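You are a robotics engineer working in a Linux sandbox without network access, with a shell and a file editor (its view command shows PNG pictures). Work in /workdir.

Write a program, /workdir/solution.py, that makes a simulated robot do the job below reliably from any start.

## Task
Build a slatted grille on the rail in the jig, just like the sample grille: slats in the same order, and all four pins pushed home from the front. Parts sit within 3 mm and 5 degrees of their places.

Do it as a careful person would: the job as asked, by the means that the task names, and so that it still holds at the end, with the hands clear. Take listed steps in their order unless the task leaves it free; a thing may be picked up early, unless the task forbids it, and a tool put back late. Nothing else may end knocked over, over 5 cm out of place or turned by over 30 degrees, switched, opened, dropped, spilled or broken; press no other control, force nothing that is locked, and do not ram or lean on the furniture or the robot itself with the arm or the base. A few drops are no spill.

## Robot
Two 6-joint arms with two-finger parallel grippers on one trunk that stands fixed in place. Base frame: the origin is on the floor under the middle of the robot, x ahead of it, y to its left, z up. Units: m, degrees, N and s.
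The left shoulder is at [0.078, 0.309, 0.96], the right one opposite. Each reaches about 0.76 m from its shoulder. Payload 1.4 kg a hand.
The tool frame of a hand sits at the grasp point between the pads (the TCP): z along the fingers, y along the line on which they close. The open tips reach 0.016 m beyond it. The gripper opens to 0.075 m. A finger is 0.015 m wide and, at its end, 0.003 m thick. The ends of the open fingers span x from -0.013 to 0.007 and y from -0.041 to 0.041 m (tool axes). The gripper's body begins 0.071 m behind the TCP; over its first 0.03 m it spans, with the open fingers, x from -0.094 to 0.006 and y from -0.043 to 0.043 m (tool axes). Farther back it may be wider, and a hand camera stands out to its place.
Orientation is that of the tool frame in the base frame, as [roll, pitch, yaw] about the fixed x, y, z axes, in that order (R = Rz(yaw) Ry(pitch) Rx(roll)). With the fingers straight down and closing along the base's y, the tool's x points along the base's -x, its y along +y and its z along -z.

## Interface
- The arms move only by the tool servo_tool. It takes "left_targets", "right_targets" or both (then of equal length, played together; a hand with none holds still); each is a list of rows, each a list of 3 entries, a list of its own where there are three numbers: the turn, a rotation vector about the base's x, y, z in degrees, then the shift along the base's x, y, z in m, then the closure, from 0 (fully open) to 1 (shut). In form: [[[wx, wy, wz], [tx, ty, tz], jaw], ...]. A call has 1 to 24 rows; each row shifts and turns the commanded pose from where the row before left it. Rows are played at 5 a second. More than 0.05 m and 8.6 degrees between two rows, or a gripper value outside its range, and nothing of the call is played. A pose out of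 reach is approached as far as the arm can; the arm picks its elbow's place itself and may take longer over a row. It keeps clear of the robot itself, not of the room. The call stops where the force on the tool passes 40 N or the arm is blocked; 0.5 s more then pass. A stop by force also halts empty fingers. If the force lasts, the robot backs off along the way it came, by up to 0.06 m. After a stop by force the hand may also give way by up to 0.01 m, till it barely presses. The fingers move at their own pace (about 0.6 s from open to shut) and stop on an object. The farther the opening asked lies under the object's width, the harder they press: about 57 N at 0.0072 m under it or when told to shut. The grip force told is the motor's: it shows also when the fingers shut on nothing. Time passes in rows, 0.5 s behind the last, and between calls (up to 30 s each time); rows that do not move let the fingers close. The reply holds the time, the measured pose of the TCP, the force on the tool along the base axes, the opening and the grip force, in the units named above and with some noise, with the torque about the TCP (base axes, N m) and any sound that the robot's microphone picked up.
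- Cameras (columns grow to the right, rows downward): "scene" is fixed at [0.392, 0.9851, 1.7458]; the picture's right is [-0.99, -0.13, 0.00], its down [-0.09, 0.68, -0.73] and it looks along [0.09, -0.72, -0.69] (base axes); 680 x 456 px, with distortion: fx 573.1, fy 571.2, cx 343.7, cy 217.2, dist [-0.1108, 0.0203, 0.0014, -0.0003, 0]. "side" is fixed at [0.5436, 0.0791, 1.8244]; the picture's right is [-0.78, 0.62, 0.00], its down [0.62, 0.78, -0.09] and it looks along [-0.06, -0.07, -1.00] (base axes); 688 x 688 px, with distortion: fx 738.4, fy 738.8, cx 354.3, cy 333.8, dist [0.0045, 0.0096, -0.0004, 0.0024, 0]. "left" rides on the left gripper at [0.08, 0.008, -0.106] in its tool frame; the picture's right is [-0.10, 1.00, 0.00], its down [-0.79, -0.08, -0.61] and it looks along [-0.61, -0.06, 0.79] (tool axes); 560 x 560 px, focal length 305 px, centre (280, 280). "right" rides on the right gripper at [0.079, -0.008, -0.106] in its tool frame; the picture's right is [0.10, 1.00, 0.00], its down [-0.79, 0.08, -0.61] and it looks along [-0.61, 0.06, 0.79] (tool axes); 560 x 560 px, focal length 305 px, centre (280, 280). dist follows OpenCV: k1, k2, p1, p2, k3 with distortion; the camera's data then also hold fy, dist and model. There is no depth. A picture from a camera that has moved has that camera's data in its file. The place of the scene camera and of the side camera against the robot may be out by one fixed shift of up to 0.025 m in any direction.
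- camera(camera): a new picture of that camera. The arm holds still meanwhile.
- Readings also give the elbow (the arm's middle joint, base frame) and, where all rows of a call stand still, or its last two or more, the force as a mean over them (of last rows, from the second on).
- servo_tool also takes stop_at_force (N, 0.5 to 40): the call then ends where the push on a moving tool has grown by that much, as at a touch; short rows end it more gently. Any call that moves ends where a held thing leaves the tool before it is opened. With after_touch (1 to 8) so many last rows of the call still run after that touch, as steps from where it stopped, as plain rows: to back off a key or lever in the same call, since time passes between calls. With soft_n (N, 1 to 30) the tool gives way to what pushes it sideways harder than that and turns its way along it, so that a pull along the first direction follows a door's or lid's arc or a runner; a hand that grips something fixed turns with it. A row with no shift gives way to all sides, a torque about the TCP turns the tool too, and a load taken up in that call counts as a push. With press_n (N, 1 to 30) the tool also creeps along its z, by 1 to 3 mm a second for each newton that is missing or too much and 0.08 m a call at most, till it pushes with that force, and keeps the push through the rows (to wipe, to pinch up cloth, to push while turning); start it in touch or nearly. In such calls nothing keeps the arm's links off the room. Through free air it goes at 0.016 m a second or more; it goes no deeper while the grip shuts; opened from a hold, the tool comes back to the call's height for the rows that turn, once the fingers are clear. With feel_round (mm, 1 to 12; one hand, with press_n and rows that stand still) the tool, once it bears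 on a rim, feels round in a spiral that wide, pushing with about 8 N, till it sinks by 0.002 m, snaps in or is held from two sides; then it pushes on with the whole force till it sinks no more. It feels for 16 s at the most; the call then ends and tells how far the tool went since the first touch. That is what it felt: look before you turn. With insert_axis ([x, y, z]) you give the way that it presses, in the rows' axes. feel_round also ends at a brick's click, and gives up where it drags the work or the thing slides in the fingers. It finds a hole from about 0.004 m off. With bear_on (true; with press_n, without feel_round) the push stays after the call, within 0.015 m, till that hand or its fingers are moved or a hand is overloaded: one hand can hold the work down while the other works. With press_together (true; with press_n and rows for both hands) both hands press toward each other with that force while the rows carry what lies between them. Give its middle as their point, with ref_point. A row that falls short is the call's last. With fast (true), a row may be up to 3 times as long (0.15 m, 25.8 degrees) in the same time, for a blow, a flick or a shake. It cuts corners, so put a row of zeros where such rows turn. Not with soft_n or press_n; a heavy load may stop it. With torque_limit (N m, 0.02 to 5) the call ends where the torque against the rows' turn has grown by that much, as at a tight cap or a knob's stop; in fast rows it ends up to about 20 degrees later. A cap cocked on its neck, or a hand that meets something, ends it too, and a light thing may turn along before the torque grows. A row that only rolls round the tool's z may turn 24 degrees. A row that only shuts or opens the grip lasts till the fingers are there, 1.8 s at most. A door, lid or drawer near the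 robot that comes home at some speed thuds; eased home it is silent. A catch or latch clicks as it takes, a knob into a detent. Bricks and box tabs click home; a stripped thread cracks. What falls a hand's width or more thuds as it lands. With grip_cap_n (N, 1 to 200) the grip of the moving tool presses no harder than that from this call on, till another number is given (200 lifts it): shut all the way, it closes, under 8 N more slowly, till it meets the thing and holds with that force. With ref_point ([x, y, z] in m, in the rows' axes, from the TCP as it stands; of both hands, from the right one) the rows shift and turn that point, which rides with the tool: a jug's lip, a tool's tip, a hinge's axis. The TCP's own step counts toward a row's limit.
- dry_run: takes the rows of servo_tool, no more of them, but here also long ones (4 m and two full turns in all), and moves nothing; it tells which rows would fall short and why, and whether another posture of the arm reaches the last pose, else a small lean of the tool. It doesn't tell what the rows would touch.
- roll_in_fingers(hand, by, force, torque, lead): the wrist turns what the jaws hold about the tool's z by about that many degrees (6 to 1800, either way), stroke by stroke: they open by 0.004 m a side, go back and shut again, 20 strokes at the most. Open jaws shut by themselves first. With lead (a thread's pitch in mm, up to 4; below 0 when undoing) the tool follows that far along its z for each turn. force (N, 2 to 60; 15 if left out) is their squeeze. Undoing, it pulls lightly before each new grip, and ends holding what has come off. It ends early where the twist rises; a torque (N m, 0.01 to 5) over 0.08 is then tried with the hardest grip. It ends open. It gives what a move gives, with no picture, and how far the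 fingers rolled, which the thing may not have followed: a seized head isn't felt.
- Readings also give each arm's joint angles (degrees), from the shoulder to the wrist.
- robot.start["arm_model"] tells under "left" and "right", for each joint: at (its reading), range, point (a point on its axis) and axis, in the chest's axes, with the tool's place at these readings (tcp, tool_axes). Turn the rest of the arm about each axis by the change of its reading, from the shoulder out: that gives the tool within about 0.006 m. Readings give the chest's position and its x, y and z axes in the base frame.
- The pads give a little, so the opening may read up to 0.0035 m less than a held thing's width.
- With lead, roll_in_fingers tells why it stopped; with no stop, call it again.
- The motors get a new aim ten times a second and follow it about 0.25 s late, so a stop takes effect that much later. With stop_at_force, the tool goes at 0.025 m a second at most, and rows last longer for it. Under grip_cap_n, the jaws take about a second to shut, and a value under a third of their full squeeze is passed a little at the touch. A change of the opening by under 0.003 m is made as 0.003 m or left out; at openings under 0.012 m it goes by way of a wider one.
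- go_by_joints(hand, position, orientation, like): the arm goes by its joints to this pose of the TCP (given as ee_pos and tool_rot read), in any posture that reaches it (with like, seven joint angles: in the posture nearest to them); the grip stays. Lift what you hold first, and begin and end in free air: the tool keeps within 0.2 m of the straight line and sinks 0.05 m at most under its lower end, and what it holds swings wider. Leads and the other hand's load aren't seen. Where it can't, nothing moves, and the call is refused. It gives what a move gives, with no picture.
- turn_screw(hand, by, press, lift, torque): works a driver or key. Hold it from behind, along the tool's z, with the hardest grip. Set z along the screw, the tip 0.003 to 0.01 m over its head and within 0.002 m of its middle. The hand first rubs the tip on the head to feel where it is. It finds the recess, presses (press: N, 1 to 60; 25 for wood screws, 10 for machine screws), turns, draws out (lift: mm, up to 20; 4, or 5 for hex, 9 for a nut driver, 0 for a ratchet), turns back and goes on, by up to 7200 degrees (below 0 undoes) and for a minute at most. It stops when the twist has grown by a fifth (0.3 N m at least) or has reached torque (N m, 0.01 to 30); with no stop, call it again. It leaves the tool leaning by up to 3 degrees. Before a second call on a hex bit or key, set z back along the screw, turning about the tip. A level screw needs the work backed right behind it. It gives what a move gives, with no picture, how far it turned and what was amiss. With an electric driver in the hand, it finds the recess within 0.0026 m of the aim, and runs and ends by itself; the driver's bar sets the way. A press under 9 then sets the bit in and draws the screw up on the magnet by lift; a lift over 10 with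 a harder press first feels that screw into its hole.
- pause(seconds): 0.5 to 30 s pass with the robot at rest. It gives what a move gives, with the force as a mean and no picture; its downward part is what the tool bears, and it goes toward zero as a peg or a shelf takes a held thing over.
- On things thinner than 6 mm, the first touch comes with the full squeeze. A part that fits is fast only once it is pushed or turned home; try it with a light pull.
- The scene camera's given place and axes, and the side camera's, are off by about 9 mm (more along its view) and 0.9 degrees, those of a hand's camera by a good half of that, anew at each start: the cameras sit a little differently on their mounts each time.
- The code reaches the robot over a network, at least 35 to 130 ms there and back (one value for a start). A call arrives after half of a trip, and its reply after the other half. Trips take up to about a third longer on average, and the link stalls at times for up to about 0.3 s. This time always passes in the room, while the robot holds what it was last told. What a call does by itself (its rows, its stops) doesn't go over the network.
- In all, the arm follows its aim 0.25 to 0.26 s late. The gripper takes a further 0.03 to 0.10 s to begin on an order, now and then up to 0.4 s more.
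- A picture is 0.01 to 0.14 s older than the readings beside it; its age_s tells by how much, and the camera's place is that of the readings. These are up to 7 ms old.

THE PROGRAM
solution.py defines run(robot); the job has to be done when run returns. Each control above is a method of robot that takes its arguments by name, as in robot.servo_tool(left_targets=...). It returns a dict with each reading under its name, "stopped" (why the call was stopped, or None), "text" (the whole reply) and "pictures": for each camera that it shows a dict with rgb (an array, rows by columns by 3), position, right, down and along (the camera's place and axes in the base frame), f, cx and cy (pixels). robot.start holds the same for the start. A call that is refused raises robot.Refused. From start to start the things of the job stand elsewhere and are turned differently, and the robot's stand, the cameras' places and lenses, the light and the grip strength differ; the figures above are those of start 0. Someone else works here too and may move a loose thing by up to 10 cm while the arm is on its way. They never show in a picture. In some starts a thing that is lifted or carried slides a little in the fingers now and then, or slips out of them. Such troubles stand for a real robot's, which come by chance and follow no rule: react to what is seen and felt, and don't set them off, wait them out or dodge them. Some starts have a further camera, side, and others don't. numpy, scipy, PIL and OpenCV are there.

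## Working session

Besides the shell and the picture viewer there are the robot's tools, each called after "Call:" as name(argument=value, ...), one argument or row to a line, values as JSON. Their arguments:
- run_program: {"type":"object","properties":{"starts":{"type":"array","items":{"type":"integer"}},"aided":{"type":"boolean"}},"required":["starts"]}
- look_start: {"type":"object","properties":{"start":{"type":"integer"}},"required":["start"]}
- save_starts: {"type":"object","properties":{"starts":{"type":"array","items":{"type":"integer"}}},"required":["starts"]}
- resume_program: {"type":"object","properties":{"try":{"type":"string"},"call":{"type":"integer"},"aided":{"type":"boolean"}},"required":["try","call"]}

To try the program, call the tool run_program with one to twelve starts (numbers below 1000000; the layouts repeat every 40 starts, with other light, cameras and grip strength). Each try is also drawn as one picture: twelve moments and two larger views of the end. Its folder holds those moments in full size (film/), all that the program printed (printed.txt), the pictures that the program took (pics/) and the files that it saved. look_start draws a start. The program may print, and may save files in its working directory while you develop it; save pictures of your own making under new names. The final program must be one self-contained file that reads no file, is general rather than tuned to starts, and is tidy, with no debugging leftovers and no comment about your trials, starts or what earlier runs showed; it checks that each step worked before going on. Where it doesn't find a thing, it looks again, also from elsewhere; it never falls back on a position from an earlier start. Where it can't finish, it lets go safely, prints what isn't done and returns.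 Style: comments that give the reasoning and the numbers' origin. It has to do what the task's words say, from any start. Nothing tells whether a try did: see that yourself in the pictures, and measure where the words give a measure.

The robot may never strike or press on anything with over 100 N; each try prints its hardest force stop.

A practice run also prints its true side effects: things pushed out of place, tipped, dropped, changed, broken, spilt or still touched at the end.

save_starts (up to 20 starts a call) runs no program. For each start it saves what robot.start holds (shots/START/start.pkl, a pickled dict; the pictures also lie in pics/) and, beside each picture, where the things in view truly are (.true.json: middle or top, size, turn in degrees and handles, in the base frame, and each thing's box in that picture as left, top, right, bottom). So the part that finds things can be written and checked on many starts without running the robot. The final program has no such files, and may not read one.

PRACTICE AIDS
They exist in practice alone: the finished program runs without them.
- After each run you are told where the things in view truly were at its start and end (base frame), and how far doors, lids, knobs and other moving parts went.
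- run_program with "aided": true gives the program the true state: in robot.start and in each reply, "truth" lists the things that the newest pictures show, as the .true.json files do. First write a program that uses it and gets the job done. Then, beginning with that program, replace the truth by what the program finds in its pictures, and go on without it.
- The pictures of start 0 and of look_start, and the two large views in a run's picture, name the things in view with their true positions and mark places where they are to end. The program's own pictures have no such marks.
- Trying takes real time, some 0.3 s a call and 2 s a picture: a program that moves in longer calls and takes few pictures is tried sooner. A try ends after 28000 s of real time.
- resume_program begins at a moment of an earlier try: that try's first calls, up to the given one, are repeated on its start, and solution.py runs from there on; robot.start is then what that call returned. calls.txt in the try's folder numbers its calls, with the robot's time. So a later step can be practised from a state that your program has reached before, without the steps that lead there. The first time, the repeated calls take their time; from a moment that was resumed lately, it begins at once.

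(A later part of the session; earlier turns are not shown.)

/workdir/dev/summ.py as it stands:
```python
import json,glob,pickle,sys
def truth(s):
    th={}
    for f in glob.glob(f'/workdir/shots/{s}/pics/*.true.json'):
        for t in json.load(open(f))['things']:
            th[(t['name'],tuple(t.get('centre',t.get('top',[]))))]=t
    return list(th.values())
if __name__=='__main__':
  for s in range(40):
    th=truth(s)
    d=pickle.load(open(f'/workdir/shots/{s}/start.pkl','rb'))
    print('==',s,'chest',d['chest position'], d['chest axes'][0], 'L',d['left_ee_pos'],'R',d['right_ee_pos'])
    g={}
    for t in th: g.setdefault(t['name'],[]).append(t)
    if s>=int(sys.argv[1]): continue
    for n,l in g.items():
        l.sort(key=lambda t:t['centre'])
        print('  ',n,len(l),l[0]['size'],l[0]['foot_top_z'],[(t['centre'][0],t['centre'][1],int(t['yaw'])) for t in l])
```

View /workdir/dev/a.png

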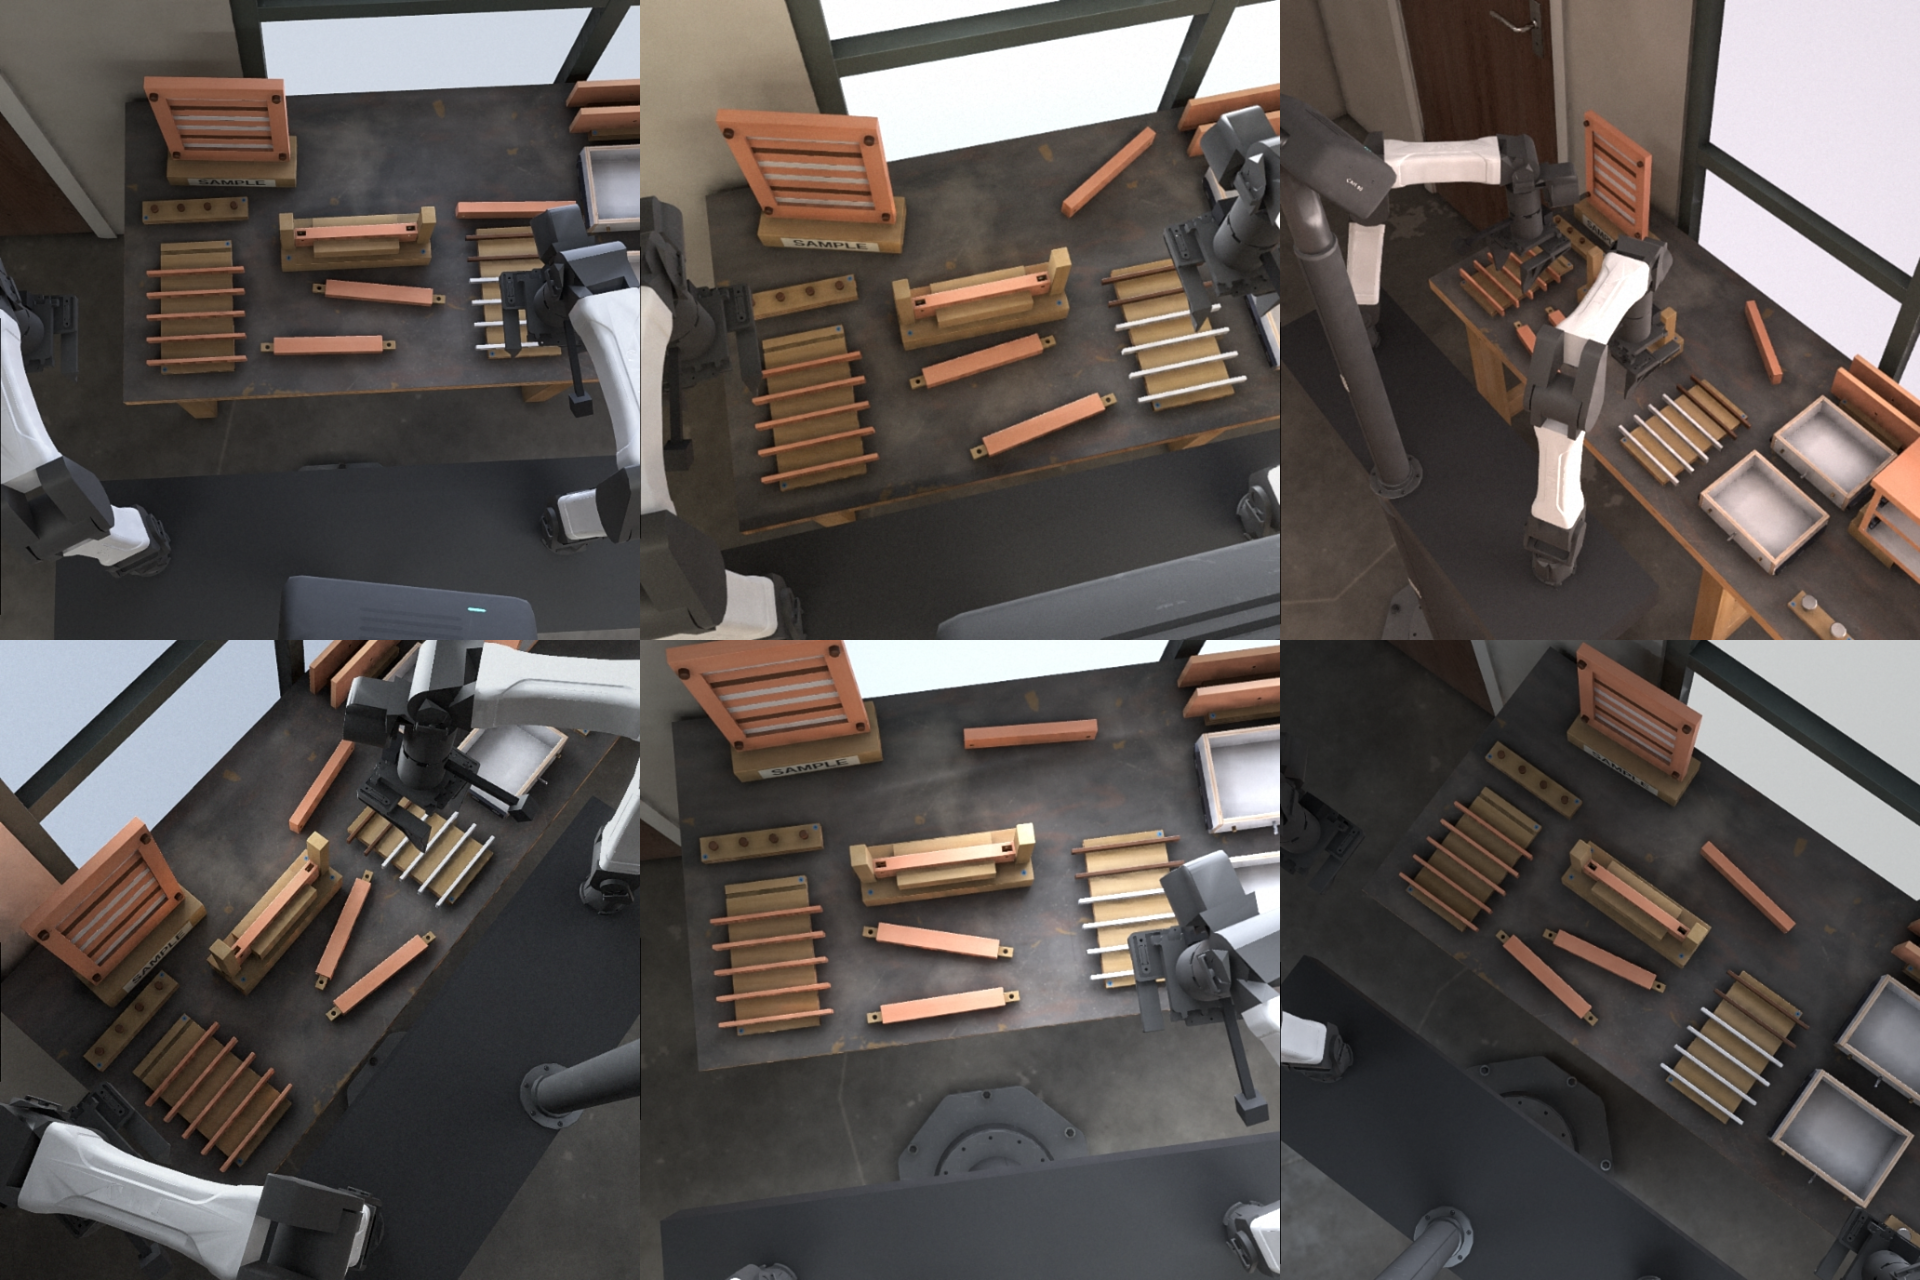

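```bash
cd /workdir; cat > dev/lay.py <<'E'
from summ import *
import numpy as np
for s in range(40):
    th=truth(s)
    g={}
    for t in th: g.setdefault(t['name'],[]).append(t)
    for l in g.values(): l.sort(key=lambda t:t['centre'])
    o=np.array(g['beech slat'][0]['centre'][:2]); o=o-[0,0.27]
    def rel(t): return (round(t['centre'][0]-o[0],3).item(),round(t['centre'][1]-o[1],3).item(),int(t['yaw']))
    print(s,o.round(3),{k:len(v) for k,v in g.items()}.values(),[rel(t)+(t['tilt'],) for t in g['grille stile']],[rel(t)+(t['tilt'],) for t in g.get('top grille rail',[])],[rel(t)[:2] for t in g.get('walnut pin',[])][:1],rel(g['white slat'][0])[:2], [k for k in g if k not in('grille stile','white slat','beech slat','walnut slat','top grille rail','walnut pin')])
E
cd dev; python3 lay.py | sed 's/dict_values//'
```

```text
0 [0.405 0.02 ] ([2, 4, 5, 2, 1, 2]) [(0.007, 0.021, -8, 90), (0.098, 0.021, -9, 90)] [(0.326, -0.178, -108, 0)] [(0.265, 0.293)] (0.0, -0.27) []
1 [ 0.355 -0.03 ] ([2, 4, 5, 2, 1, 2]) [(0.017, 0.054, -2, 90), (0.103, -0.036, -8, 90)] [(0.237, -0.279, -92, 0)] [(0.265, 0.292)] (0.0, -0.27) []
2 [ 0.255 -0.03 ] ([2, 4, 5, 2, 1, 2]) [(-0.004, -0.049, 10, 90), (0.108, 0.015, 6, 90)] [(0.374, -0.253, -58, 0)] [(0.265, 0.292)] (0.0, -0.27) []
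3 [0.355 0.07 ] ([2, 4, 5, 2, 1, 2]) [(-0.008, 0.045, -10, 90), (0.071, 0.034, -8, 90)] [(0.366, -0.221, -121, 0)] [(0.265, 0.293)] (0.0, -0.27) []
4 [0.255 0.02 ] ([2, 4, 5, 2, 1, 2]) [(0.002, -0.038, -12, 90), (0.098, -0.063, 16, 90)] [(0.296, -0.25, -81, 0)] [(0.265, 0.293)] (0.0, -0.27) []
5 [0.405 0.02 ] ([2, 4, 5, 2, 1, 2]) [(-0.012, 0.029, 1, 90), (0.084, 0.025, -16, 90)] [(0.38, -0.153, 87, 0)] [(0.265, 0.292)] (0.0, -0.27) []
6 [0.355 0.07 ] ([2, 4, 5, 2, 1, 2]) [(0.006, 0.049, -7, 90), (0.086, -0.012, 10, 90)] [(0.325, -0.134, -99, 0)] [(0.265, 0.292)] (0.0, -0.27) []
7 [ 0.255 -0.03 ] ([2, 4, 5, 2, 1, 2]) [(-0.003, -0.004, -8, 90), (0.109, 0.013, -6, 90)] [(0.345, -0.183, -94, 0)] [(0.265, 0.292)] (0.0, -0.27) []
8 [ 0.355 -0.08 ] ([2, 4, 5, 2, 1, 2]) [(-0.006, -0.06, 11, 90), (0.078, -0.042, 8, 90)] [(0.286, -0.267, -80, 0)] [(0.265, 0.292)] (0.0, -0.27) []
9 [0.355 0.02 ] ([2, 4, 5, 2, 1, 2]) [(0.001, -0.013, 6, 90), (0.082, 0.046, 15, 90)] [(0.327, -0.198, 68, 0)] [(0.265, 0.293)] (0.0, -0.27) []
10 [ 0.355 -0.08 ] ([2, 4, 5, 2, 1, 2]) [(-0.008, 0.032, -2, 90), (0.067, -0.037, 4, 90)] [(0.34, -0.149, -60, 0)] [(0.265, 0.292)] (0.0, -0.27) []
11 [ 0.305 -0.08 ] ([2, 4, 5, 2, 1, 2]) [(0.006, -0.045, -1, 90), (0.076, 0.024, 11, 90)] [(0.283, -0.226, -117, 0)] [(0.265, 0.292)] (0.0, -0.27) []
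12 [0.305 0.07 ] ([2, 4, 5, 2, 1, 2]) [(0.012, 0.003, -3, 90), (0.104, -0.035, 10, 90)] [(0.268, -0.259, -64, 0)] [(0.265, 0.293)] (0.0, -0.27) []
13 [0.405 0.07 ] ([2, 4, 5, 2, 1, 2]) [(-0.006, 0.045, -1, 90), (0.079, 0.022, -2, 90)] [(0.282, -0.269, 96, 0)] [(0.265, 0.293)] (0.0, -0.27) []
14 [ 0.405 -0.03 ] ([2, 4, 5, 2, 1, 2]) [(0.009, 0.061, -7, 90), (0.09, 0.048, -5, 90)] [(0.332, -0.222, -74, 0)] [(0.265, 0.292)] (0.0, -0.27) []
15 [0.255 0.02 ] ([2, 4, 5, 2, 1, 2]) [(0.001, 0.005, 5, 90), (0.077, -0.035, -13, 90)] [(0.367, -0.166, -107, 0)] [(0.265, 0.292)] (0.0, -0.27) []
16 [ 0.405 -0.03 ] ([2, 4, 5, 2, 1, 2]) [(0.008, 0.061, -2, 90), (0.113, -0.055, -2, 90)] [(0.394, -0.253, -59, 0)] [(0.265, 0.293)] (0.0, -0.27) []
17 [0.305 0.02 ] ([2, 4, 5, 2, 1, 2]) [(-0.001, 0.022, -12, 90), (0.11, -0.022, -1, 90)] [(0.404, -0.14, -62, 0)] [(0.265, 0.293)] (0.0, -0.27) []
18 [0.405 0.07 ] ([2, 4, 5, 2, 1, 2]) [(-0.026, 0.003, -2, 90), (0.038, -0.004, -9, 90)] [(0.326, -0.207, 84, 0)] [(0.265, 0.293)] (0.0, -0.27) []
19 [0.355 0.02 ] ([2, 4, 5, 2, 1, 2]) [(0.0, -0.001, -8, 90), (0.079, 0.029, -3, 90)] [(0.349, -0.23, -136, 0)] [(0.265, 0.292)] (0.0, -0.27) []
20 [0.355 0.07 ] ([2, 4, 5, 2, 1, 2]) [(-0.002, 0.047, -10, 90), (0.086, -0.021, -9, 90)] [(0.302, -0.212, -72, 0)] [(0.265, 0.293)] (0.0, -0.27) []
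21 [ 0.255 -0.03 ] ([2, 4, 5, 2, 1, 2]) [(0.0, 0.033, -5, 90), (0.06, -0.061, 4, 90)] [(0.366, -0.261, -63, 0)] [(0.265, 0.292)] (0.0, -0.27) []
22 [0.305 0.12 ] ([2, 4, 5, 2, 1, 2]) [(0.007, -0.051, -7, 90), (0.094, 0.042, -9, 90)] [(0.342, -0.114, -51, 0)] [(0.265, 0.292)] (0.0, -0.27) []
23 [0.255 0.02 ] ([2, 4, 5, 2, 1, 2]) [(-0.002, 0.01, 5, 90), (0.102, -0.019, -7, 90)] [(0.287, -0.264, 95, 0)] [(0.265, 0.292)] (0.0, -0.27) []
24 [ 0.305 -0.03 ] ([2, 4, 5, 2, 1, 2]) [(0.017, -0.014, -4, 90), (0.07, -0.035, -2, 90)] [(0.405, -0.166, -86, 0)] [(0.265, 0.293)] (0.0, -0.27) []
25 [0.355 0.02 ] ([2, 4, 5, 2, 1, 2]) [(0.006, 0.012, 6, 90), (0.096, -0.03, -1, 90)] [(0.28, -0.212, -53, 0)] [(0.265, 0.292)] (0.0, -0.27) []
26 [0.405 0.02 ] ([2, 4, 5, 2, 1, 2]) [(0.006, 0.051, 1, 90), (0.079, 0.039, -8, 90)] [(0.277, -0.157, -104, 0)] [(0.265, 0.292)] (0.0, -0.27) []
27 [0.305 0.07 ] ([2, 4, 5, 2, 1, 2]) [(0.005, 0.006, -5, 90), (0.102, 0.039, -14, 90)] [(0.303, -0.236, -113, 0)] [(0.265, 0.293)] (0.0, -0.27) []
28 [0.376 0.077] ([2, 4, 5, 2, 1, 2]) [(0.033, -0.023, 7, 90), (0.143, 0.004, -2, 90)] [(0.349, -0.252, -103, 0)] [(0.294, 0.286)] (0.029, -0.277) []
29 [0.355 0.07 ] ([2, 4, 5, 2, 1, 2]) [(0.001, -0.006, -8, 90), (0.092, -0.06, 5, 90)] [(0.356, -0.103, -112, 0)] [(0.265, 0.293)] (0.0, -0.27) []
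30 [0.305 0.12 ] ([2, 4, 5, 2, 1, 2]) [(0.007, 0.061, 2, 90), (0.077, 0.025, 5, 90)] [(0.293, -0.153, -94, 0)] [(0.265, 0.292)] (0.0, -0.27) []
31 [0.305 0.07 ] ([2, 4, 5, 2, 1, 2]) [(0.015, 0.039, 2, 90), (0.102, -0.051, -3, 90)] [(0.323, -0.153, -99, 0)] [(0.265, 0.293)] (0.0, -0.27) []
32 [0.405 0.02 ] ([2, 4, 5, 2, 1, 2]) [(-0.022, -0.051, 1, 90), (0.092, 0.031, 7, 90)] [(0.256, -0.191, -91, 0)] [(0.265, 0.293)] (0.0, -0.27) []
33 [0.305 0.07 ] ([2, 4, 5, 2, 1, 2]) [(0.01, 0.053, 2, 90), (0.105, 0.06, 3, 90)] [(0.336, -0.233, 118, 0)] [(0.265, 0.292)] (0.0, -0.27) []
34 [0.405 0.02 ] ([2, 4, 5, 2, 1, 2]) [(-0.008, 0.012, 9, 90), (0.085, 0.053, -4, 90)] [(0.342, -0.235, -61, 0)] [(0.265, 0.293)] (0.0, -0.27) []
35 [0.405 0.02 ] ([2, 4, 5, 2, 1, 2]) [(0.006, -0.031, -6, 90), (0.071, -0.029, -3, 90)] [(0.287, -0.189, -116, 0)] [(0.265, 0.293)] (0.0, -0.27) []
36 [ 0.305 -0.03 ] ([2, 4, 5, 2, 1, 2]) [(-0.023, -0.004, -1, 90), (0.056, 0.048, -13, 90)] [(0.312, -0.167, -77, 0)] [(0.265, 0.292)] (0.0, -0.27) []
37 [0.355 0.12 ] ([2, 4, 5, 2, 1, 2]) [(-0.017, -0.047, 2, 90), (0.11, 0.041, 2, 90)] [(0.354, -0.227, -93, 0)] [(0.265, 0.292)] (0.0, -0.27) []
38 [0.405 0.02 ] ([2, 4, 5, 2, 1, 2]) [(-0.015, -0.052, -2, 90), (0.086, -0.016, 10, 90)] [(0.34, -0.158, 132, 0)] [(0.265, 0.292)] (0.0, -0.27) []
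39 [0.355 0.12 ] ([2, 4, 5, 2, 1, 2]) [(-0.008, 0.008, 2, 90), (0.108, -0.024, 5, 90)] [(0.3, -0.272, -116, 0)] [(0.265, 0.292)] (0.0, -0.27) []
```

Call:
look_start(
  start=2,
)

```text
time_s: 0.0
left_ee_pos: [0.3076, 0.3005, 1.0093]
left_tool_rot: [179.6, 0.2, 179.6]
left_wrist_force: [-0.3, -0.4, -0.3]
left_moment: [0.03, -0.03, -0.01]
left_gripper_width: 0.075
left_grasp_force: 0.1
left_joint angles: [0.2, 4.3, 0.0, 93.4, 82.1, 90.4, -0.2]
left_elbow: [0.1, 0.2999, 1.2232]
right_ee_pos: [0.2791, -0.2799, 1.0094]
right_tool_rot: [179.7, 0.2, 179.9]
right_wrist_force: [-1.0, 0.5, 0.1]
right_moment: [0.02, 0.03, -0.02]
right_gripper_width: 0.075
right_grasp_force: 0.1
right_joint angles: [4.2, -1.8, 0.0, 99.6, 81.9, 89.8, 4.3]
right_elbow: [0.072, -0.2991, 1.224]
chest position: [0.0001, -0.0001, 0.96]
chest axes: [[1.0, 0.0, 0.0], [0.0, 1.0, 0.0], [0.0, 0.0, 1.0]]
pictures: runs/003_start2/pics/000_scene.png, runs/003_start2/pics/000_right.png, runs/003_start2/pics/000_left.png, runs/003_start2/pics/000_side.png
```

```bash
cd /workdir; python3 -c "
import cv2,numpy as np,pickle
im=cv2.imread('runs/003_start2/pics/000_side.png')
cv2.imwrite('dev/a.png',cv2.resize(im[90:560,40:660],None,fx=2.5,fy=2.5,interpolation=cv2.INTER_CUBIC))
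"; cd dev; python3 -c "
from summ import *
for t in truth(28): print(t['name'],t['centre'],t['yaw'],t['tilt'],t['foot_top_z'])"
```

```text
grille stile [0.409, 0.054, 0.749] 7.0 90 [0.74, 0.758]
grille stile [0.519, 0.081, 0.749] -2.0 90 [0.74, 0.758]
white slat [0.405, -0.2, 0.754] -90.0 0 [0.748, 0.761]
beech slat [0.376, 0.347, 0.743] -90.0 90 [0.74, 0.746]
walnut slat [0.557, -0.2, 0.754] -90.0 0 [0.748, 0.761]
beech slat [0.443, 0.34, 0.758] -90.0 0 [0.748, 0.768]
white slat [0.443, -0.2, 0.754] -90.0 0 [0.748, 0.761]
beech slat [0.481, 0.34, 0.758] -90.0 0 [0.748, 0.768]
white slat [0.481, -0.2, 0.754] -90.0 0 [0.748, 0.761]
beech slat [0.519, 0.34, 0.758] -90.0 0 [0.748, 0.768]
walnut slat [0.595, -0.2, 0.754] -90.0 0 [0.748, 0.761]
beech slat [0.557, 0.34, 0.758] -90.0 0 [0.748, 0.768]
white slat [0.519, -0.2, 0.754] -90.0 0 [0.748, 0.761]
top grille rail [0.725, -0.175, 0.756] -103.0 0 [0.74, 0.772]
walnut pin [0.67, 0.408, 0.757] -90.0 0 [0.744, 0.77]
walnut pin [0.67, 0.363, 0.757] -90.0 0 [0.744, 0.77]
```

View /workdir/dev/a.png

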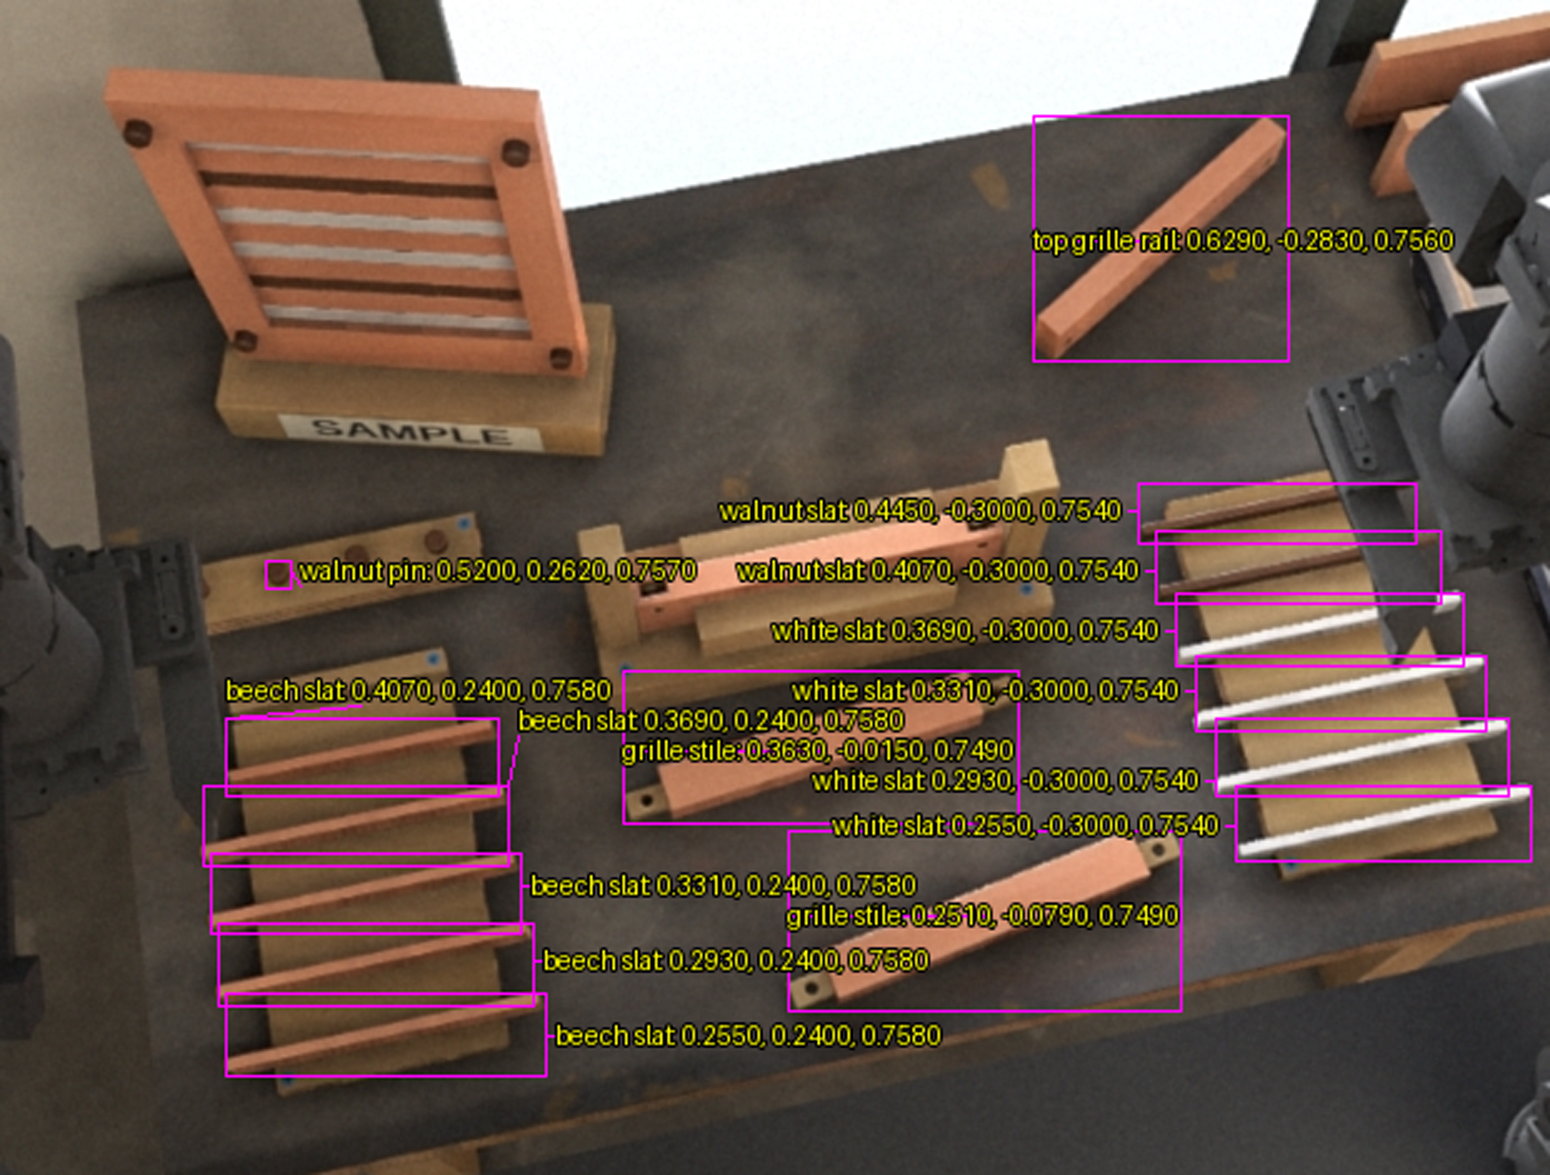

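View /workdir/shots/28/pics/000_side.png

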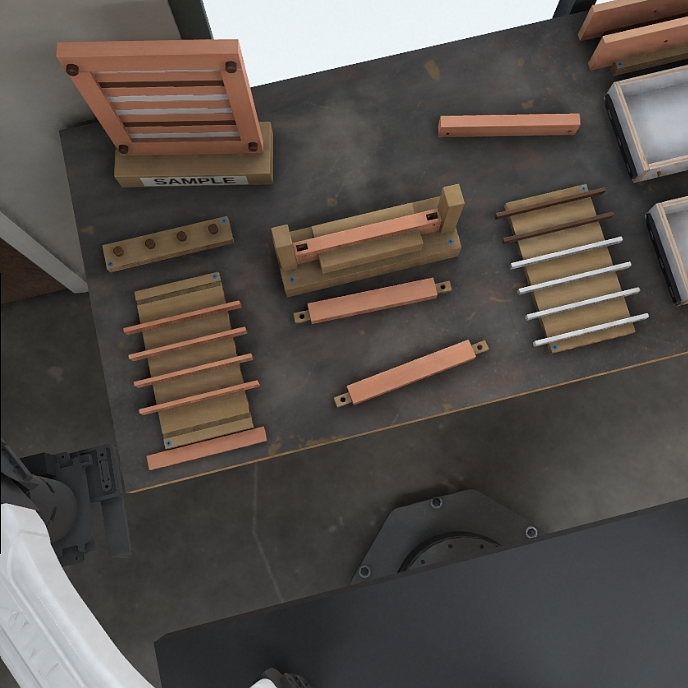

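```bash
cd /workdir; cat > dev/kin.py <<'E'
import numpy as np, pickle
from scipy.spatial.transform import Rotation as Rot
def rv(v): return Rot.from_rotvec(v).as_matrix()
class Kin:
    def __init__(s, start, hand):
        m=start['arm_model'][hand]; idx=[0,1,3,4,5,6]
        c=np.array(start['chest position'])
        s.at=np.radians(m['at'])[idx]; s.rng=np.radians(m['range'])[idx]
        s.pt=np.array(m['point'])[idx]+c; s.ax=np.array(m['axis'])[idx]
        s.ax/=np.linalg.norm(s.ax,axis=1)[:,None]
        s.tcp=np.array(m['tcp'])+c; s.R=Rot.from_matrix(np.array(m['tool_axes']).T).as_matrix()
    def fk(s,q,full=False):
        R=np.eye(3);t=np.zeros(3);P=[];A=[]
        for i in range(6):
            P.append(R@s.pt[i]+t);A.append(R@s.ax[i])
            Ri=rv(s.ax[i]*(q[i]-s.at[i]))
            t=t+R@(s.pt[i]-Ri@s.pt[i]);R=R@Ri
        p=R@s.tcp+t
        if full: return p,R@s.R,np.array(P),np.array(A)
        return p,R@s.R
    def jac(s,q):
        p,R,P,A=s.fk(q,True)
        return p,R,np.vstack([np.cross(A,p-P).T,A.T])
    def ik(s,p,R,q0=None,it=60):
        q=(s.at if q0 is None else q0).copy()
        for k in range(it):
            pp,RR,J=s.jac(q)
            e=np.r_[p-pp,0.2*Rot.from_matrix(R@RR.T).as_rotvec()]
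            if np.linalg.norm(e)<1e-5:break
            J[3:]*=0.2
            d=np.linalg.solve(J.T@J+1e-4*np.eye(6),J.T@e)
            d*=min(1,0.4/np.abs(d).max())
            q=np.clip(q+d,s.rng[:,0],s.rng[:,1])
        return q,np.linalg.norm(e),np.degrees(np.min(np.minimum(q-s.rng[:,0],s.rng[:,1]-q)))
DOWN=np.diag([-1.,1,-1])
def ori(pitch=0,yaw=0,roll=0):
    "pitch: lean of fingers forward from straight down; yaw about vertical; roll about tool z"
    return rv([0,0,np.radians(yaw)])@rv([0,-np.radians(pitch),0])@DOWN@rv([0,0,np.radians(roll)])
def load(s): return pickle.load(open(f'/workdir/shots/{s}/start.pkl','rb'))
if __name__=='__main__':
    d=load(2); np.set_printoptions(precision=3,suppress=True,linewidth=150)
    K=Kin(d,'left')
    print(K.R, Rot.from_euler('xyz',d['left_tool_rot'],degrees=True).as_matrix())
    print(K.pt,K.ax,K.tcp)
    for p in ([.445,.057,.78],[.445,.057,.9],[.445,0,1.0],[.595,0,.78],[.595,0,.9],[.595,-0.08,1.0],[.52,.26,.77],[.67,.3,.77],[.255,.24,.76]):
        for pit in (-45,-20,0,20,45,60,90):
            q,e,m=K.ik(np.array(p),ori(pit))
            print(p,pit,np.degrees(q).round(0),round(e,4),round(m))
E
cd dev; python3 kin.py
```

```text
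[[-1.     0.007  0.003]
 [ 0.007  1.     0.007]
 [-0.003  0.007 -1.   ]] [[-1.     0.007  0.004]
 [ 0.007  1.     0.007]
 [-0.003  0.007 -1.   ]]
[[0.06  0.3   0.919]
 [0.08  0.3   0.96 ]
 [0.1   0.3   1.223]
 [0.351 0.299 1.25 ]
 [0.391 0.299 1.176]
 [0.351 0.299 1.14 ]] [[ 0.     0.    -1.   ]
 [ 0.004  1.     0.   ]
 [ 0.004  1.     0.   ]
 [ 0.004  1.     0.   ]
 [ 1.    -0.004  0.003]
 [-0.003 -0.007  1.   ]] [0.308 0.3   1.009]
[0.445, 0.057, 0.78] -45 [24. 84. 25. 80. 72. 20.] 0.1349 8
[0.445, 0.057, 0.78] -20 [27. 77. 32. 82. 81. 26.] 0.0503 6
[0.445, 0.057, 0.78] 0 [30. 61. 59. 60. 90. 30.] 0.0 28
[0.445, 0.057, 0.78] 20 [ 33.  44.  90.  29. 101.  32.] 0.0 59
[0.445, 0.057, 0.78] 45 [ 39.  35. 117. -10. 117.  30.] 0.0 58
[0.445, 0.057, 0.78] 60 [ 43.  38. 128. -37. 126.  25.] 0.0 47
[0.445, 0.057, 0.78] 90 [ 48.  63. 133. -88. 138.   0.] 0.0863 0
[0.445, 0.057, 0.9] -45 [24. 78. 11. 88. 72. 21.] 0.1482 0
[0.445, 0.057, 0.9] -20 [27. 66. 26. 83. 81. 26.] 0.1251 5
[0.445, 0.057, 0.9] 0 [30. 58. 37. 85. 90. 30.] 0.0 3
[0.445, 0.057, 0.9] 20 [ 33.  35.  77.  51. 101.  32.] 0.0 37
[0.445, 0.057, 0.9] 45 [ 39.  20. 108.  15. 117.  30.] 0.0 61
[0.445, 0.057, 0.9] 60 [ 43.  16. 123. -11. 126.  25.] 0.0 52
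[0.445, 0.057, 0.9] 90 [ 48.  33. 140. -83. 138.  -0.] 0.0 5
[0.445, 0, 1.0] -45 [29. 71.  3. 88. 68. 26.] 0.1985 0
[0.445, 0, 1.0] -20 [32. 65.  7. 88. 79. 32.] 0.1238 0
[0.445, 0, 1.0] 0 [35. 59. 13. 88. 90. 36.] 0.0486 0
[0.445, 0, 1.0] 20 [ 39.  56.  15.  88. 102.  37.] 0.0248 0
[0.445, 0, 1.0] 45 [ 45.  24.  78.  43. 120.  35.] 0.0 45
[0.445, 0, 1.0] 60 [ 49.  16.  97.  18. 131.  30.] 0.0 47
[0.445, 0, 1.0] 90 [ 54.  19. 126. -55. 144.  -0.] 0.0 33
[0.595, 0, 0.78] -45 [23. 83. 25. 78. 72. 22.] 0.1889 10
[0.595, 0, 0.78] -20 [25. 80. 25. 77. 81. 26.] 0.139 11
[0.595, 0, 0.78] 0 [27. 79. 25. 70. 90. 28.] 0.098 18
[0.595, 0, 0.78] 20 [ 30.  74.  33.  51. 100.  28.] 0.0338 31
[0.595, 0, 0.78] 45 [ 34.  64.  61.  15. 113.  25.] 0.0 54
[0.595, 0, 0.78] 60 [ 36.  59.  81. -15. 121.  20.] 0.0 57
[0.595, 0, 0.78] 90 [ 39.  72.  91. -73. 129.  -0.] 0.0 15
[0.595, 0, 0.9] -45 [23. 81.  7. 88. 72. 23.] 0.2038 0
[0.595, 0, 0.9] -20 [25. 78.  8. 88. 81. 27.] 0.1482 0
[0.595, 0, 0.9] 0 [27. 75.  9. 87. 90. 28.] 0.1132 1
[0.595, 0, 0.9] 20 [ 30.  66.  25.  68. 100.  28.] 0.0585 20
[0.595, 0, 0.9] 45 [ 34.  56.  47.  36. 113.  25.] 0.0 45
[0.595, 0, 0.9] 60 [ 36.  46.  76.   4. 121.  20.] 0.0 57
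[0.595, 0, 0.9] 90 [ 39.  51.  98. -60. 129.  -0.] 0.0 28
[0.595, -0.08, 1.0] -45 [28. 76.  2. 88. 69. 29.] 0.2433 0
[0.595, -0.08, 1.0] -20 [31. 73.  2. 88. 79. 33.] 0.1904 0
[0.595, -0.08, 1.0] 0 [33. 70.  4. 88. 90. 34.] 0.1606 0
[0.595, -0.08, 1.0] 20 [ 36.  66.   9.  78. 102.  33.] 0.1173 7
[0.595, -0.08, 1.0] 45 [ 40.  59.  25.  55. 117.  30.] 0.0515 23
[0.595, -0.08, 1.0] 60 [ 43.  63.  21.  43. 126.  24.] 0.0071 19
[0.595, -0.08, 1.0] 90 [ 46.  49.  75. -34. 136.  -0.] 0.0 42
[0.52, 0.26, 0.77] -45 [ 4. 84. 25. 80. 87.  3.] 0.1443 8
[0.52, 0.26, 0.77] -20 [ 4. 81. 26. 80. 89.  4.] 0.0629 8
[0.52, 0.26, 0.77] 0 [ 5. 65. 52. 63. 90.  5.] 0.0 25
[0.52, 0.26, 0.77] 20 [ 5. 45. 91. 24. 92.  5.] 0.0 64
[0.52, 0.26, 0.77] 45 [  6.  36. 122. -22.  94.   4.] 0.0 53
[0.52, 0.26, 0.77] 60 [  7.  39. 134. -53.  96.   3.] 0.0 35
[0.52, 0.26, 0.77] 90 [  8.  64. 144. -88.  98.   0.] 0.165 0
[0.67, 0.3, 0.77] -45 [-0. 88. 12. 88. 90. -0.] 0.2062 0
[0.67, 0.3, 0.77] -20 [-0. 81. 25. 77. 90. -0.] 0.1456 11
[0.67, 0.3, 0.77] 0 [-0. 80. 25. 69. 90. -0.] 0.0989 19
[0.67, 0.3, 0.77] 20 [-0. 78. 27. 53. 90. -0.] 0.0297 25
[0.67, 0.3, 0.77] 45 [-0. 60. 72.  3. 90. -0.] 0.0 58
[0.67, 0.3, 0.77] 60 [ -0.  57.  90. -28.  90.  -0.] 0.0 60
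[0.67, 0.3, 0.77] 90 [ -0.  71.  99. -80.  90.  -0.] 0.0 8
[0.255, 0.24, 0.76] -45 [10. 59. 97. 69. 83.  7.] 0.0 19
[0.255, 0.24, 0.76] -20 [ 12.  36. 122.  42.  86.  11.] 0.0 46
[0.255, 0.24, 0.76] 0 [ 14.  19. 141.  20.  90.  14.] 0.0 34
[0.255, 0.24, 0.76] 20 [ 18.   5. 160.  -4.  96.  17.] 0.0 15
[0.255, 0.24, 0.76] 45 [ 29.  10. 175. -53. 110.  21.] 0.062 0
[0.255, 0.24, 0.76] 60 [ 40.  66. 175. -88. 124.  23.] 0.13 0
[0.255, 0.24, 0.76] 90 [ 64. -88. 175.   1. 155.   1.] 0.2438 0
```

```bash
cd /workdir; cat > solution.py <<'E'
import numpy as np, time, pickle
from scipy.spatial.transform import Rotation as Rot
def rv(v): return Rot.from_rotvec(v).as_matrix()
DOWN=np.diag([-1.,1,-1])
def ori(pitch=0,yaw=0,roll=0):
    return rv([0,0,np.radians(yaw)])@rv([0,-np.radians(pitch),0])@DOWN@rv([0,0,np.radians(roll)])
def run(robot):
    st={'r':robot.start}
    def pose(h):
        r=st['r']; return np.array(r[h+'_ee_pos']),Rot.from_euler('xyz',r[h+'_tool_rot'],degrees=True).as_matrix()
    def rows(h,rw,**k):
        t=time.time()
        st['r']=r=robot.servo_tool(**{h+'_targets':rw},**k)
        print(' ->',r['time_s'],r[h+'_ee_pos'],r[h+'_tool_rot'],r[h+'_wrist_force'],r[h+'_joint angles'],r['stopped'],list(r['pictures']),round(time.time()-t,2))
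        return r
    def go(h,p,R,jaw=0):
        p0,R0=pose(h); w=np.degrees(Rot.from_matrix(R@R0.T).as_rotvec()); d=np.array(p)-p0
        n=int(max(np.linalg.norm(w)/7,np.linalg.norm(d)/0.03))+1
        print('go',h,p,Rot.from_matrix(R).as_euler('xyz',degrees=True).round(1))
        return rows(h,[[(w/n).tolist(),(d/n).tolist(),jaw]]*n)
    def cam(c):
        t=time.time(); r=robot.camera(camera=c); print('cam',time.time()-t); return r
    r=go('left',[0.4,0.3,0.95],ori(45))
    print(r['text'], r.keys())
    for i in range(2): rows('left',[[[0,0,0],[0,0,0],0]]*2)
    for i in range(6): rows('left',[[[0,0,0],[0.001,0,0],0]])
    for i in range(6): rows('left',[[[0,0,0],[0,0.001,0],0]])
    for i in range(6): rows('left',[[[0,0,0],[0,0,0.001],0]])
    for i in range(6): rows('left',[[[0,0,0],[0,0,-0.001],0]])
    r=cam('left'); print(r['text'], r.keys())
    go('left',[0.52,0.27,0.95],ori(50)); cam('left')
    go('left',[0.52,0.24,0.82],ori(30)); cam('left')
    go('left',[0.45,0.2,0.92],ori(20))
    go('left',[0.47,0.05,0.86],ori(10)); cam('left')
    go('left',[0.42,0.05,0.86],ori(25)); cam('left')
    go('left',[0.36,0.06,0.80],ori(20)); cam('left')
    go('left',[0.26,0.02,0.80],ori(20)); cam('left')
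    go('left',[0.3,0.2,0.95],ori(20))
    go('right',[0.45,-0.2,0.92],ori(20))
    go('right',[0.47,-0.11,0.87],ori(10)); cam('right')
    go('right',[0.42,-0.11,0.86],ori(25)); cam('right')
    go('right',[0.36,-0.12,0.80],ori(20,60)); cam('right')
    go('right',[0.26,-0.17,0.80],ori(20,60)); cam('right')
    go('right',[0.4,-0.25,0.9],ori(20,0))
    go('right',[0.6,-0.25,0.82],ori(40,0)); cam('right')
E
```

```text
(no output)
```

Call:
run_program(
  starts=[2],
)

```text
start 2: the program ran to its end; ended at 52 s after 54 calls; force stops 3, the hardest at 53 N; side effects: none; picture: runs/004_start2/film.png
truly, at the start (base frame, m): grille stile middle [0.251, -0.079, 0.749], turned 10.0 degrees; grille stile middle [0.363, -0.015, 0.749], turned 6.0 degrees; white slat middle [0.255, -0.3, 0.754], turned -90.0 degrees; beech slat middle [0.255, 0.24, 0.758], turned -90.0 degrees; walnut slat middle [0.407, -0.3, 0.754], turned -90.0 degrees; beech slat middle [0.293, 0.24, 0.758], turned -90.0 degrees; white slat middle [0.293, -0.3, 0.754], turned -90.0 degrees; beech slat middle [0.331, 0.24, 0.758], turned -90.0 degrees; white slat middle [0.331, -0.3, 0.754], turned -90.0 degrees; beech slat middle [0.369, 0.24, 0.758], turned -90.0 degrees; walnut slat middle [0.445, -0.3, 0.754], turned -90.0 degrees; beech slat middle [0.407, 0.24, 0.758], turned -90.0 degrees; white slat middle [0.369, -0.3, 0.754], turned -90.0 degrees; top grille rail middle [0.629, -0.283, 0.756], turned -58.0 degrees; walnut pin middle [0.52, 0.307, 0.757], turned -90.0 degrees; walnut pin middle [0.52, 0.262, 0.757], turned -90.0 degrees
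truly, at the end (base frame, m): grille stile middle [0.243, -0.08, 0.749], turned 5.0 degrees; grille stile middle [0.363, -0.015, 0.749], turned 6.0 degrees; white slat middle [0.255, -0.3, 0.754], turned -90.0 degrees; beech slat middle [0.255, 0.24, 0.758], turned -90.0 degrees; walnut slat middle [0.407, -0.3, 0.754], turned -90.0 degrees; beech slat middle [0.293, 0.24, 0.758], turned -90.0 degrees; white slat middle [0.293, -0.3, 0.754], turned -90.0 degrees; beech slat middle [0.331, 0.24, 0.758], turned -90.0 degrees; white slat middle [0.331, -0.3, 0.754], turned -90.0 degrees; beech slat middle [0.369, 0.24, 0.758], turned -90.0 degrees; walnut slat middle [0.445, -0.3, 0.754], turned -90.0 degrees; beech slat middle [0.407, 0.24, 0.758], turned -90.0 degrees; white slat middle [0.369, -0.3, 0.754], turned -90.0 degrees; top grille rail middle [0.629, -0.283, 0.756], turned -58.0 degrees; walnut pin middle [0.52, 0.307, 0.757], turned -90.0 degrees; walnut pin middle [0.52, 0.262, 0.757], turned -90.0 degrees
4, 0.9096] [157.3, 26.7, 172.5] [-7.5, 5.9, 0.1] [33.7, 29.7, 0.0, 85.8, 50.8, 121.9, 27.7] stopped in row 4 (left hand): the force on the tool passed its limit at 44 N (the readings are from after the stop); the commanded pose is now the measured one [] 0.66
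cam 0.3682725429534912
go left [0.36, 0.06, 0.8] [180.  20. 180.]
 -> 33.3 [0.4324, 0.137, 0.8971] [163.6, 36.5, -178.7] [-3.0, 4.1, 0.8] [33.9, 20.9, 0.0, 102.9, 34.7, 124.0, 34.0] stopped in row 6 (left hand): the force on the tool passed its limit at 53 N (the readings are from after the stop); the commanded pose is now the measured one [] 0.81
cam 0.5544812679290771
go left [0.26, 0.02, 0.8] [180.  20. 180.]
 -> 35.7 [0.417, 0.1308, 0.8962] [165.7, 59.6, -164.2] [-3.0, 6.1, 1.0] [43.1, 18.3, 0.0, 115.7, 21.8, 147.5, 53.8] stopped in row 8 (left hand): the force on the tool passed its limit at 43 N (the readings are from after the stop); the commanded pose is now the measured one [] 0.97
cam 0.4147152900695801
go left [0.3, 0.2, 0.95] [180.  20. 180.]
 -> 37.9 [0.294, 0.1841, 0.9341] [-175.8, 13.3, 179.4] [-5.1, 1.8, -3.2] [23.5, -5.6, 0.0, 119.7, 51.9, 91.3, 22.2] None [] 0.86
go right [0.45, -0.2, 0.92] [180.  20. 180.]
 -> 39.9 [0.4497, -0.2011, 0.9211] [179.6, 20.0, 179.9] [-8.5, -2.6, -3.0] [14.7, 20.7, 0.0, 93.2, 46.5, 94.6, 13.9] None [] 0.83
go right [0.47, -0.11, 0.87] [180.  10. 180.]
 -> 41.3 [0.47, -0.1118, 0.8702] [-179.6, 10.3, -180.0] [-3.9, -3.1, -1.2] [24.1, 43.7, 0.0, 68.3, 58.7, 94.6, 23.8] None [] 0.78
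cam 0.4129650592803955
go right [0.42, -0.11, 0.86] [180.  25. 180.]
 -> 42.6 [0.4204, -0.1092, 0.8574] [-180.0, 24.4, -179.9] [3.9, 1.1, 1.1] [29.9, 23.8, 0.0, 104.8, 30.0, 101.9, 27.6] None [] 0.51
cam 0.3774867057800293
go right [0.36, -0.12, 0.8] [-180.   20. -120.]
 -> 45.1 [0.4003, -0.1511, 0.8295] [-168.8, 20.6, -124.4] [0.2, -9.0, 13.5] [26.8, 18.8, 0.0, 119.9, 18.0, 90.2, -26.9] None [] 1.05
cam 0.5738248825073242
go right [0.26, -0.17, 0.8] [-180.   20. -120.]
 -> 46.8 [0.2269, -0.1346, 0.7727] [169.9, 20.8, -116.0] [1.2, -0.7, 2.0] [36.5, 10.5, 0.0, 148.1, 7.4, 71.5, -27.1] None [] 0.78
cam 0.4363744258880615
go right [0.4, -0.25, 0.9] [180.  20. 180.]
 -> 49.5 [0.3963, -0.2499, 0.9007] [178.8, 20.1, -179.7] [-4.2, -1.5, -1.6] [8.3, 8.4, 0.0, 113.8, 37.7, 91.6, 7.5] None [] 1.24
go right [0.6, -0.25, 0.82] [180.  40. 180.]
 -> 51.6 [0.5972, -0.2476, 0.8179] [-180.0, 39.7, 179.8] [-8.3, 0.6, 1.1] [6.4, 43.0, 0.0, 89.7, 7.9, 94.2, 5.1] None [] 1.02
cam 0.6285488605499268
```

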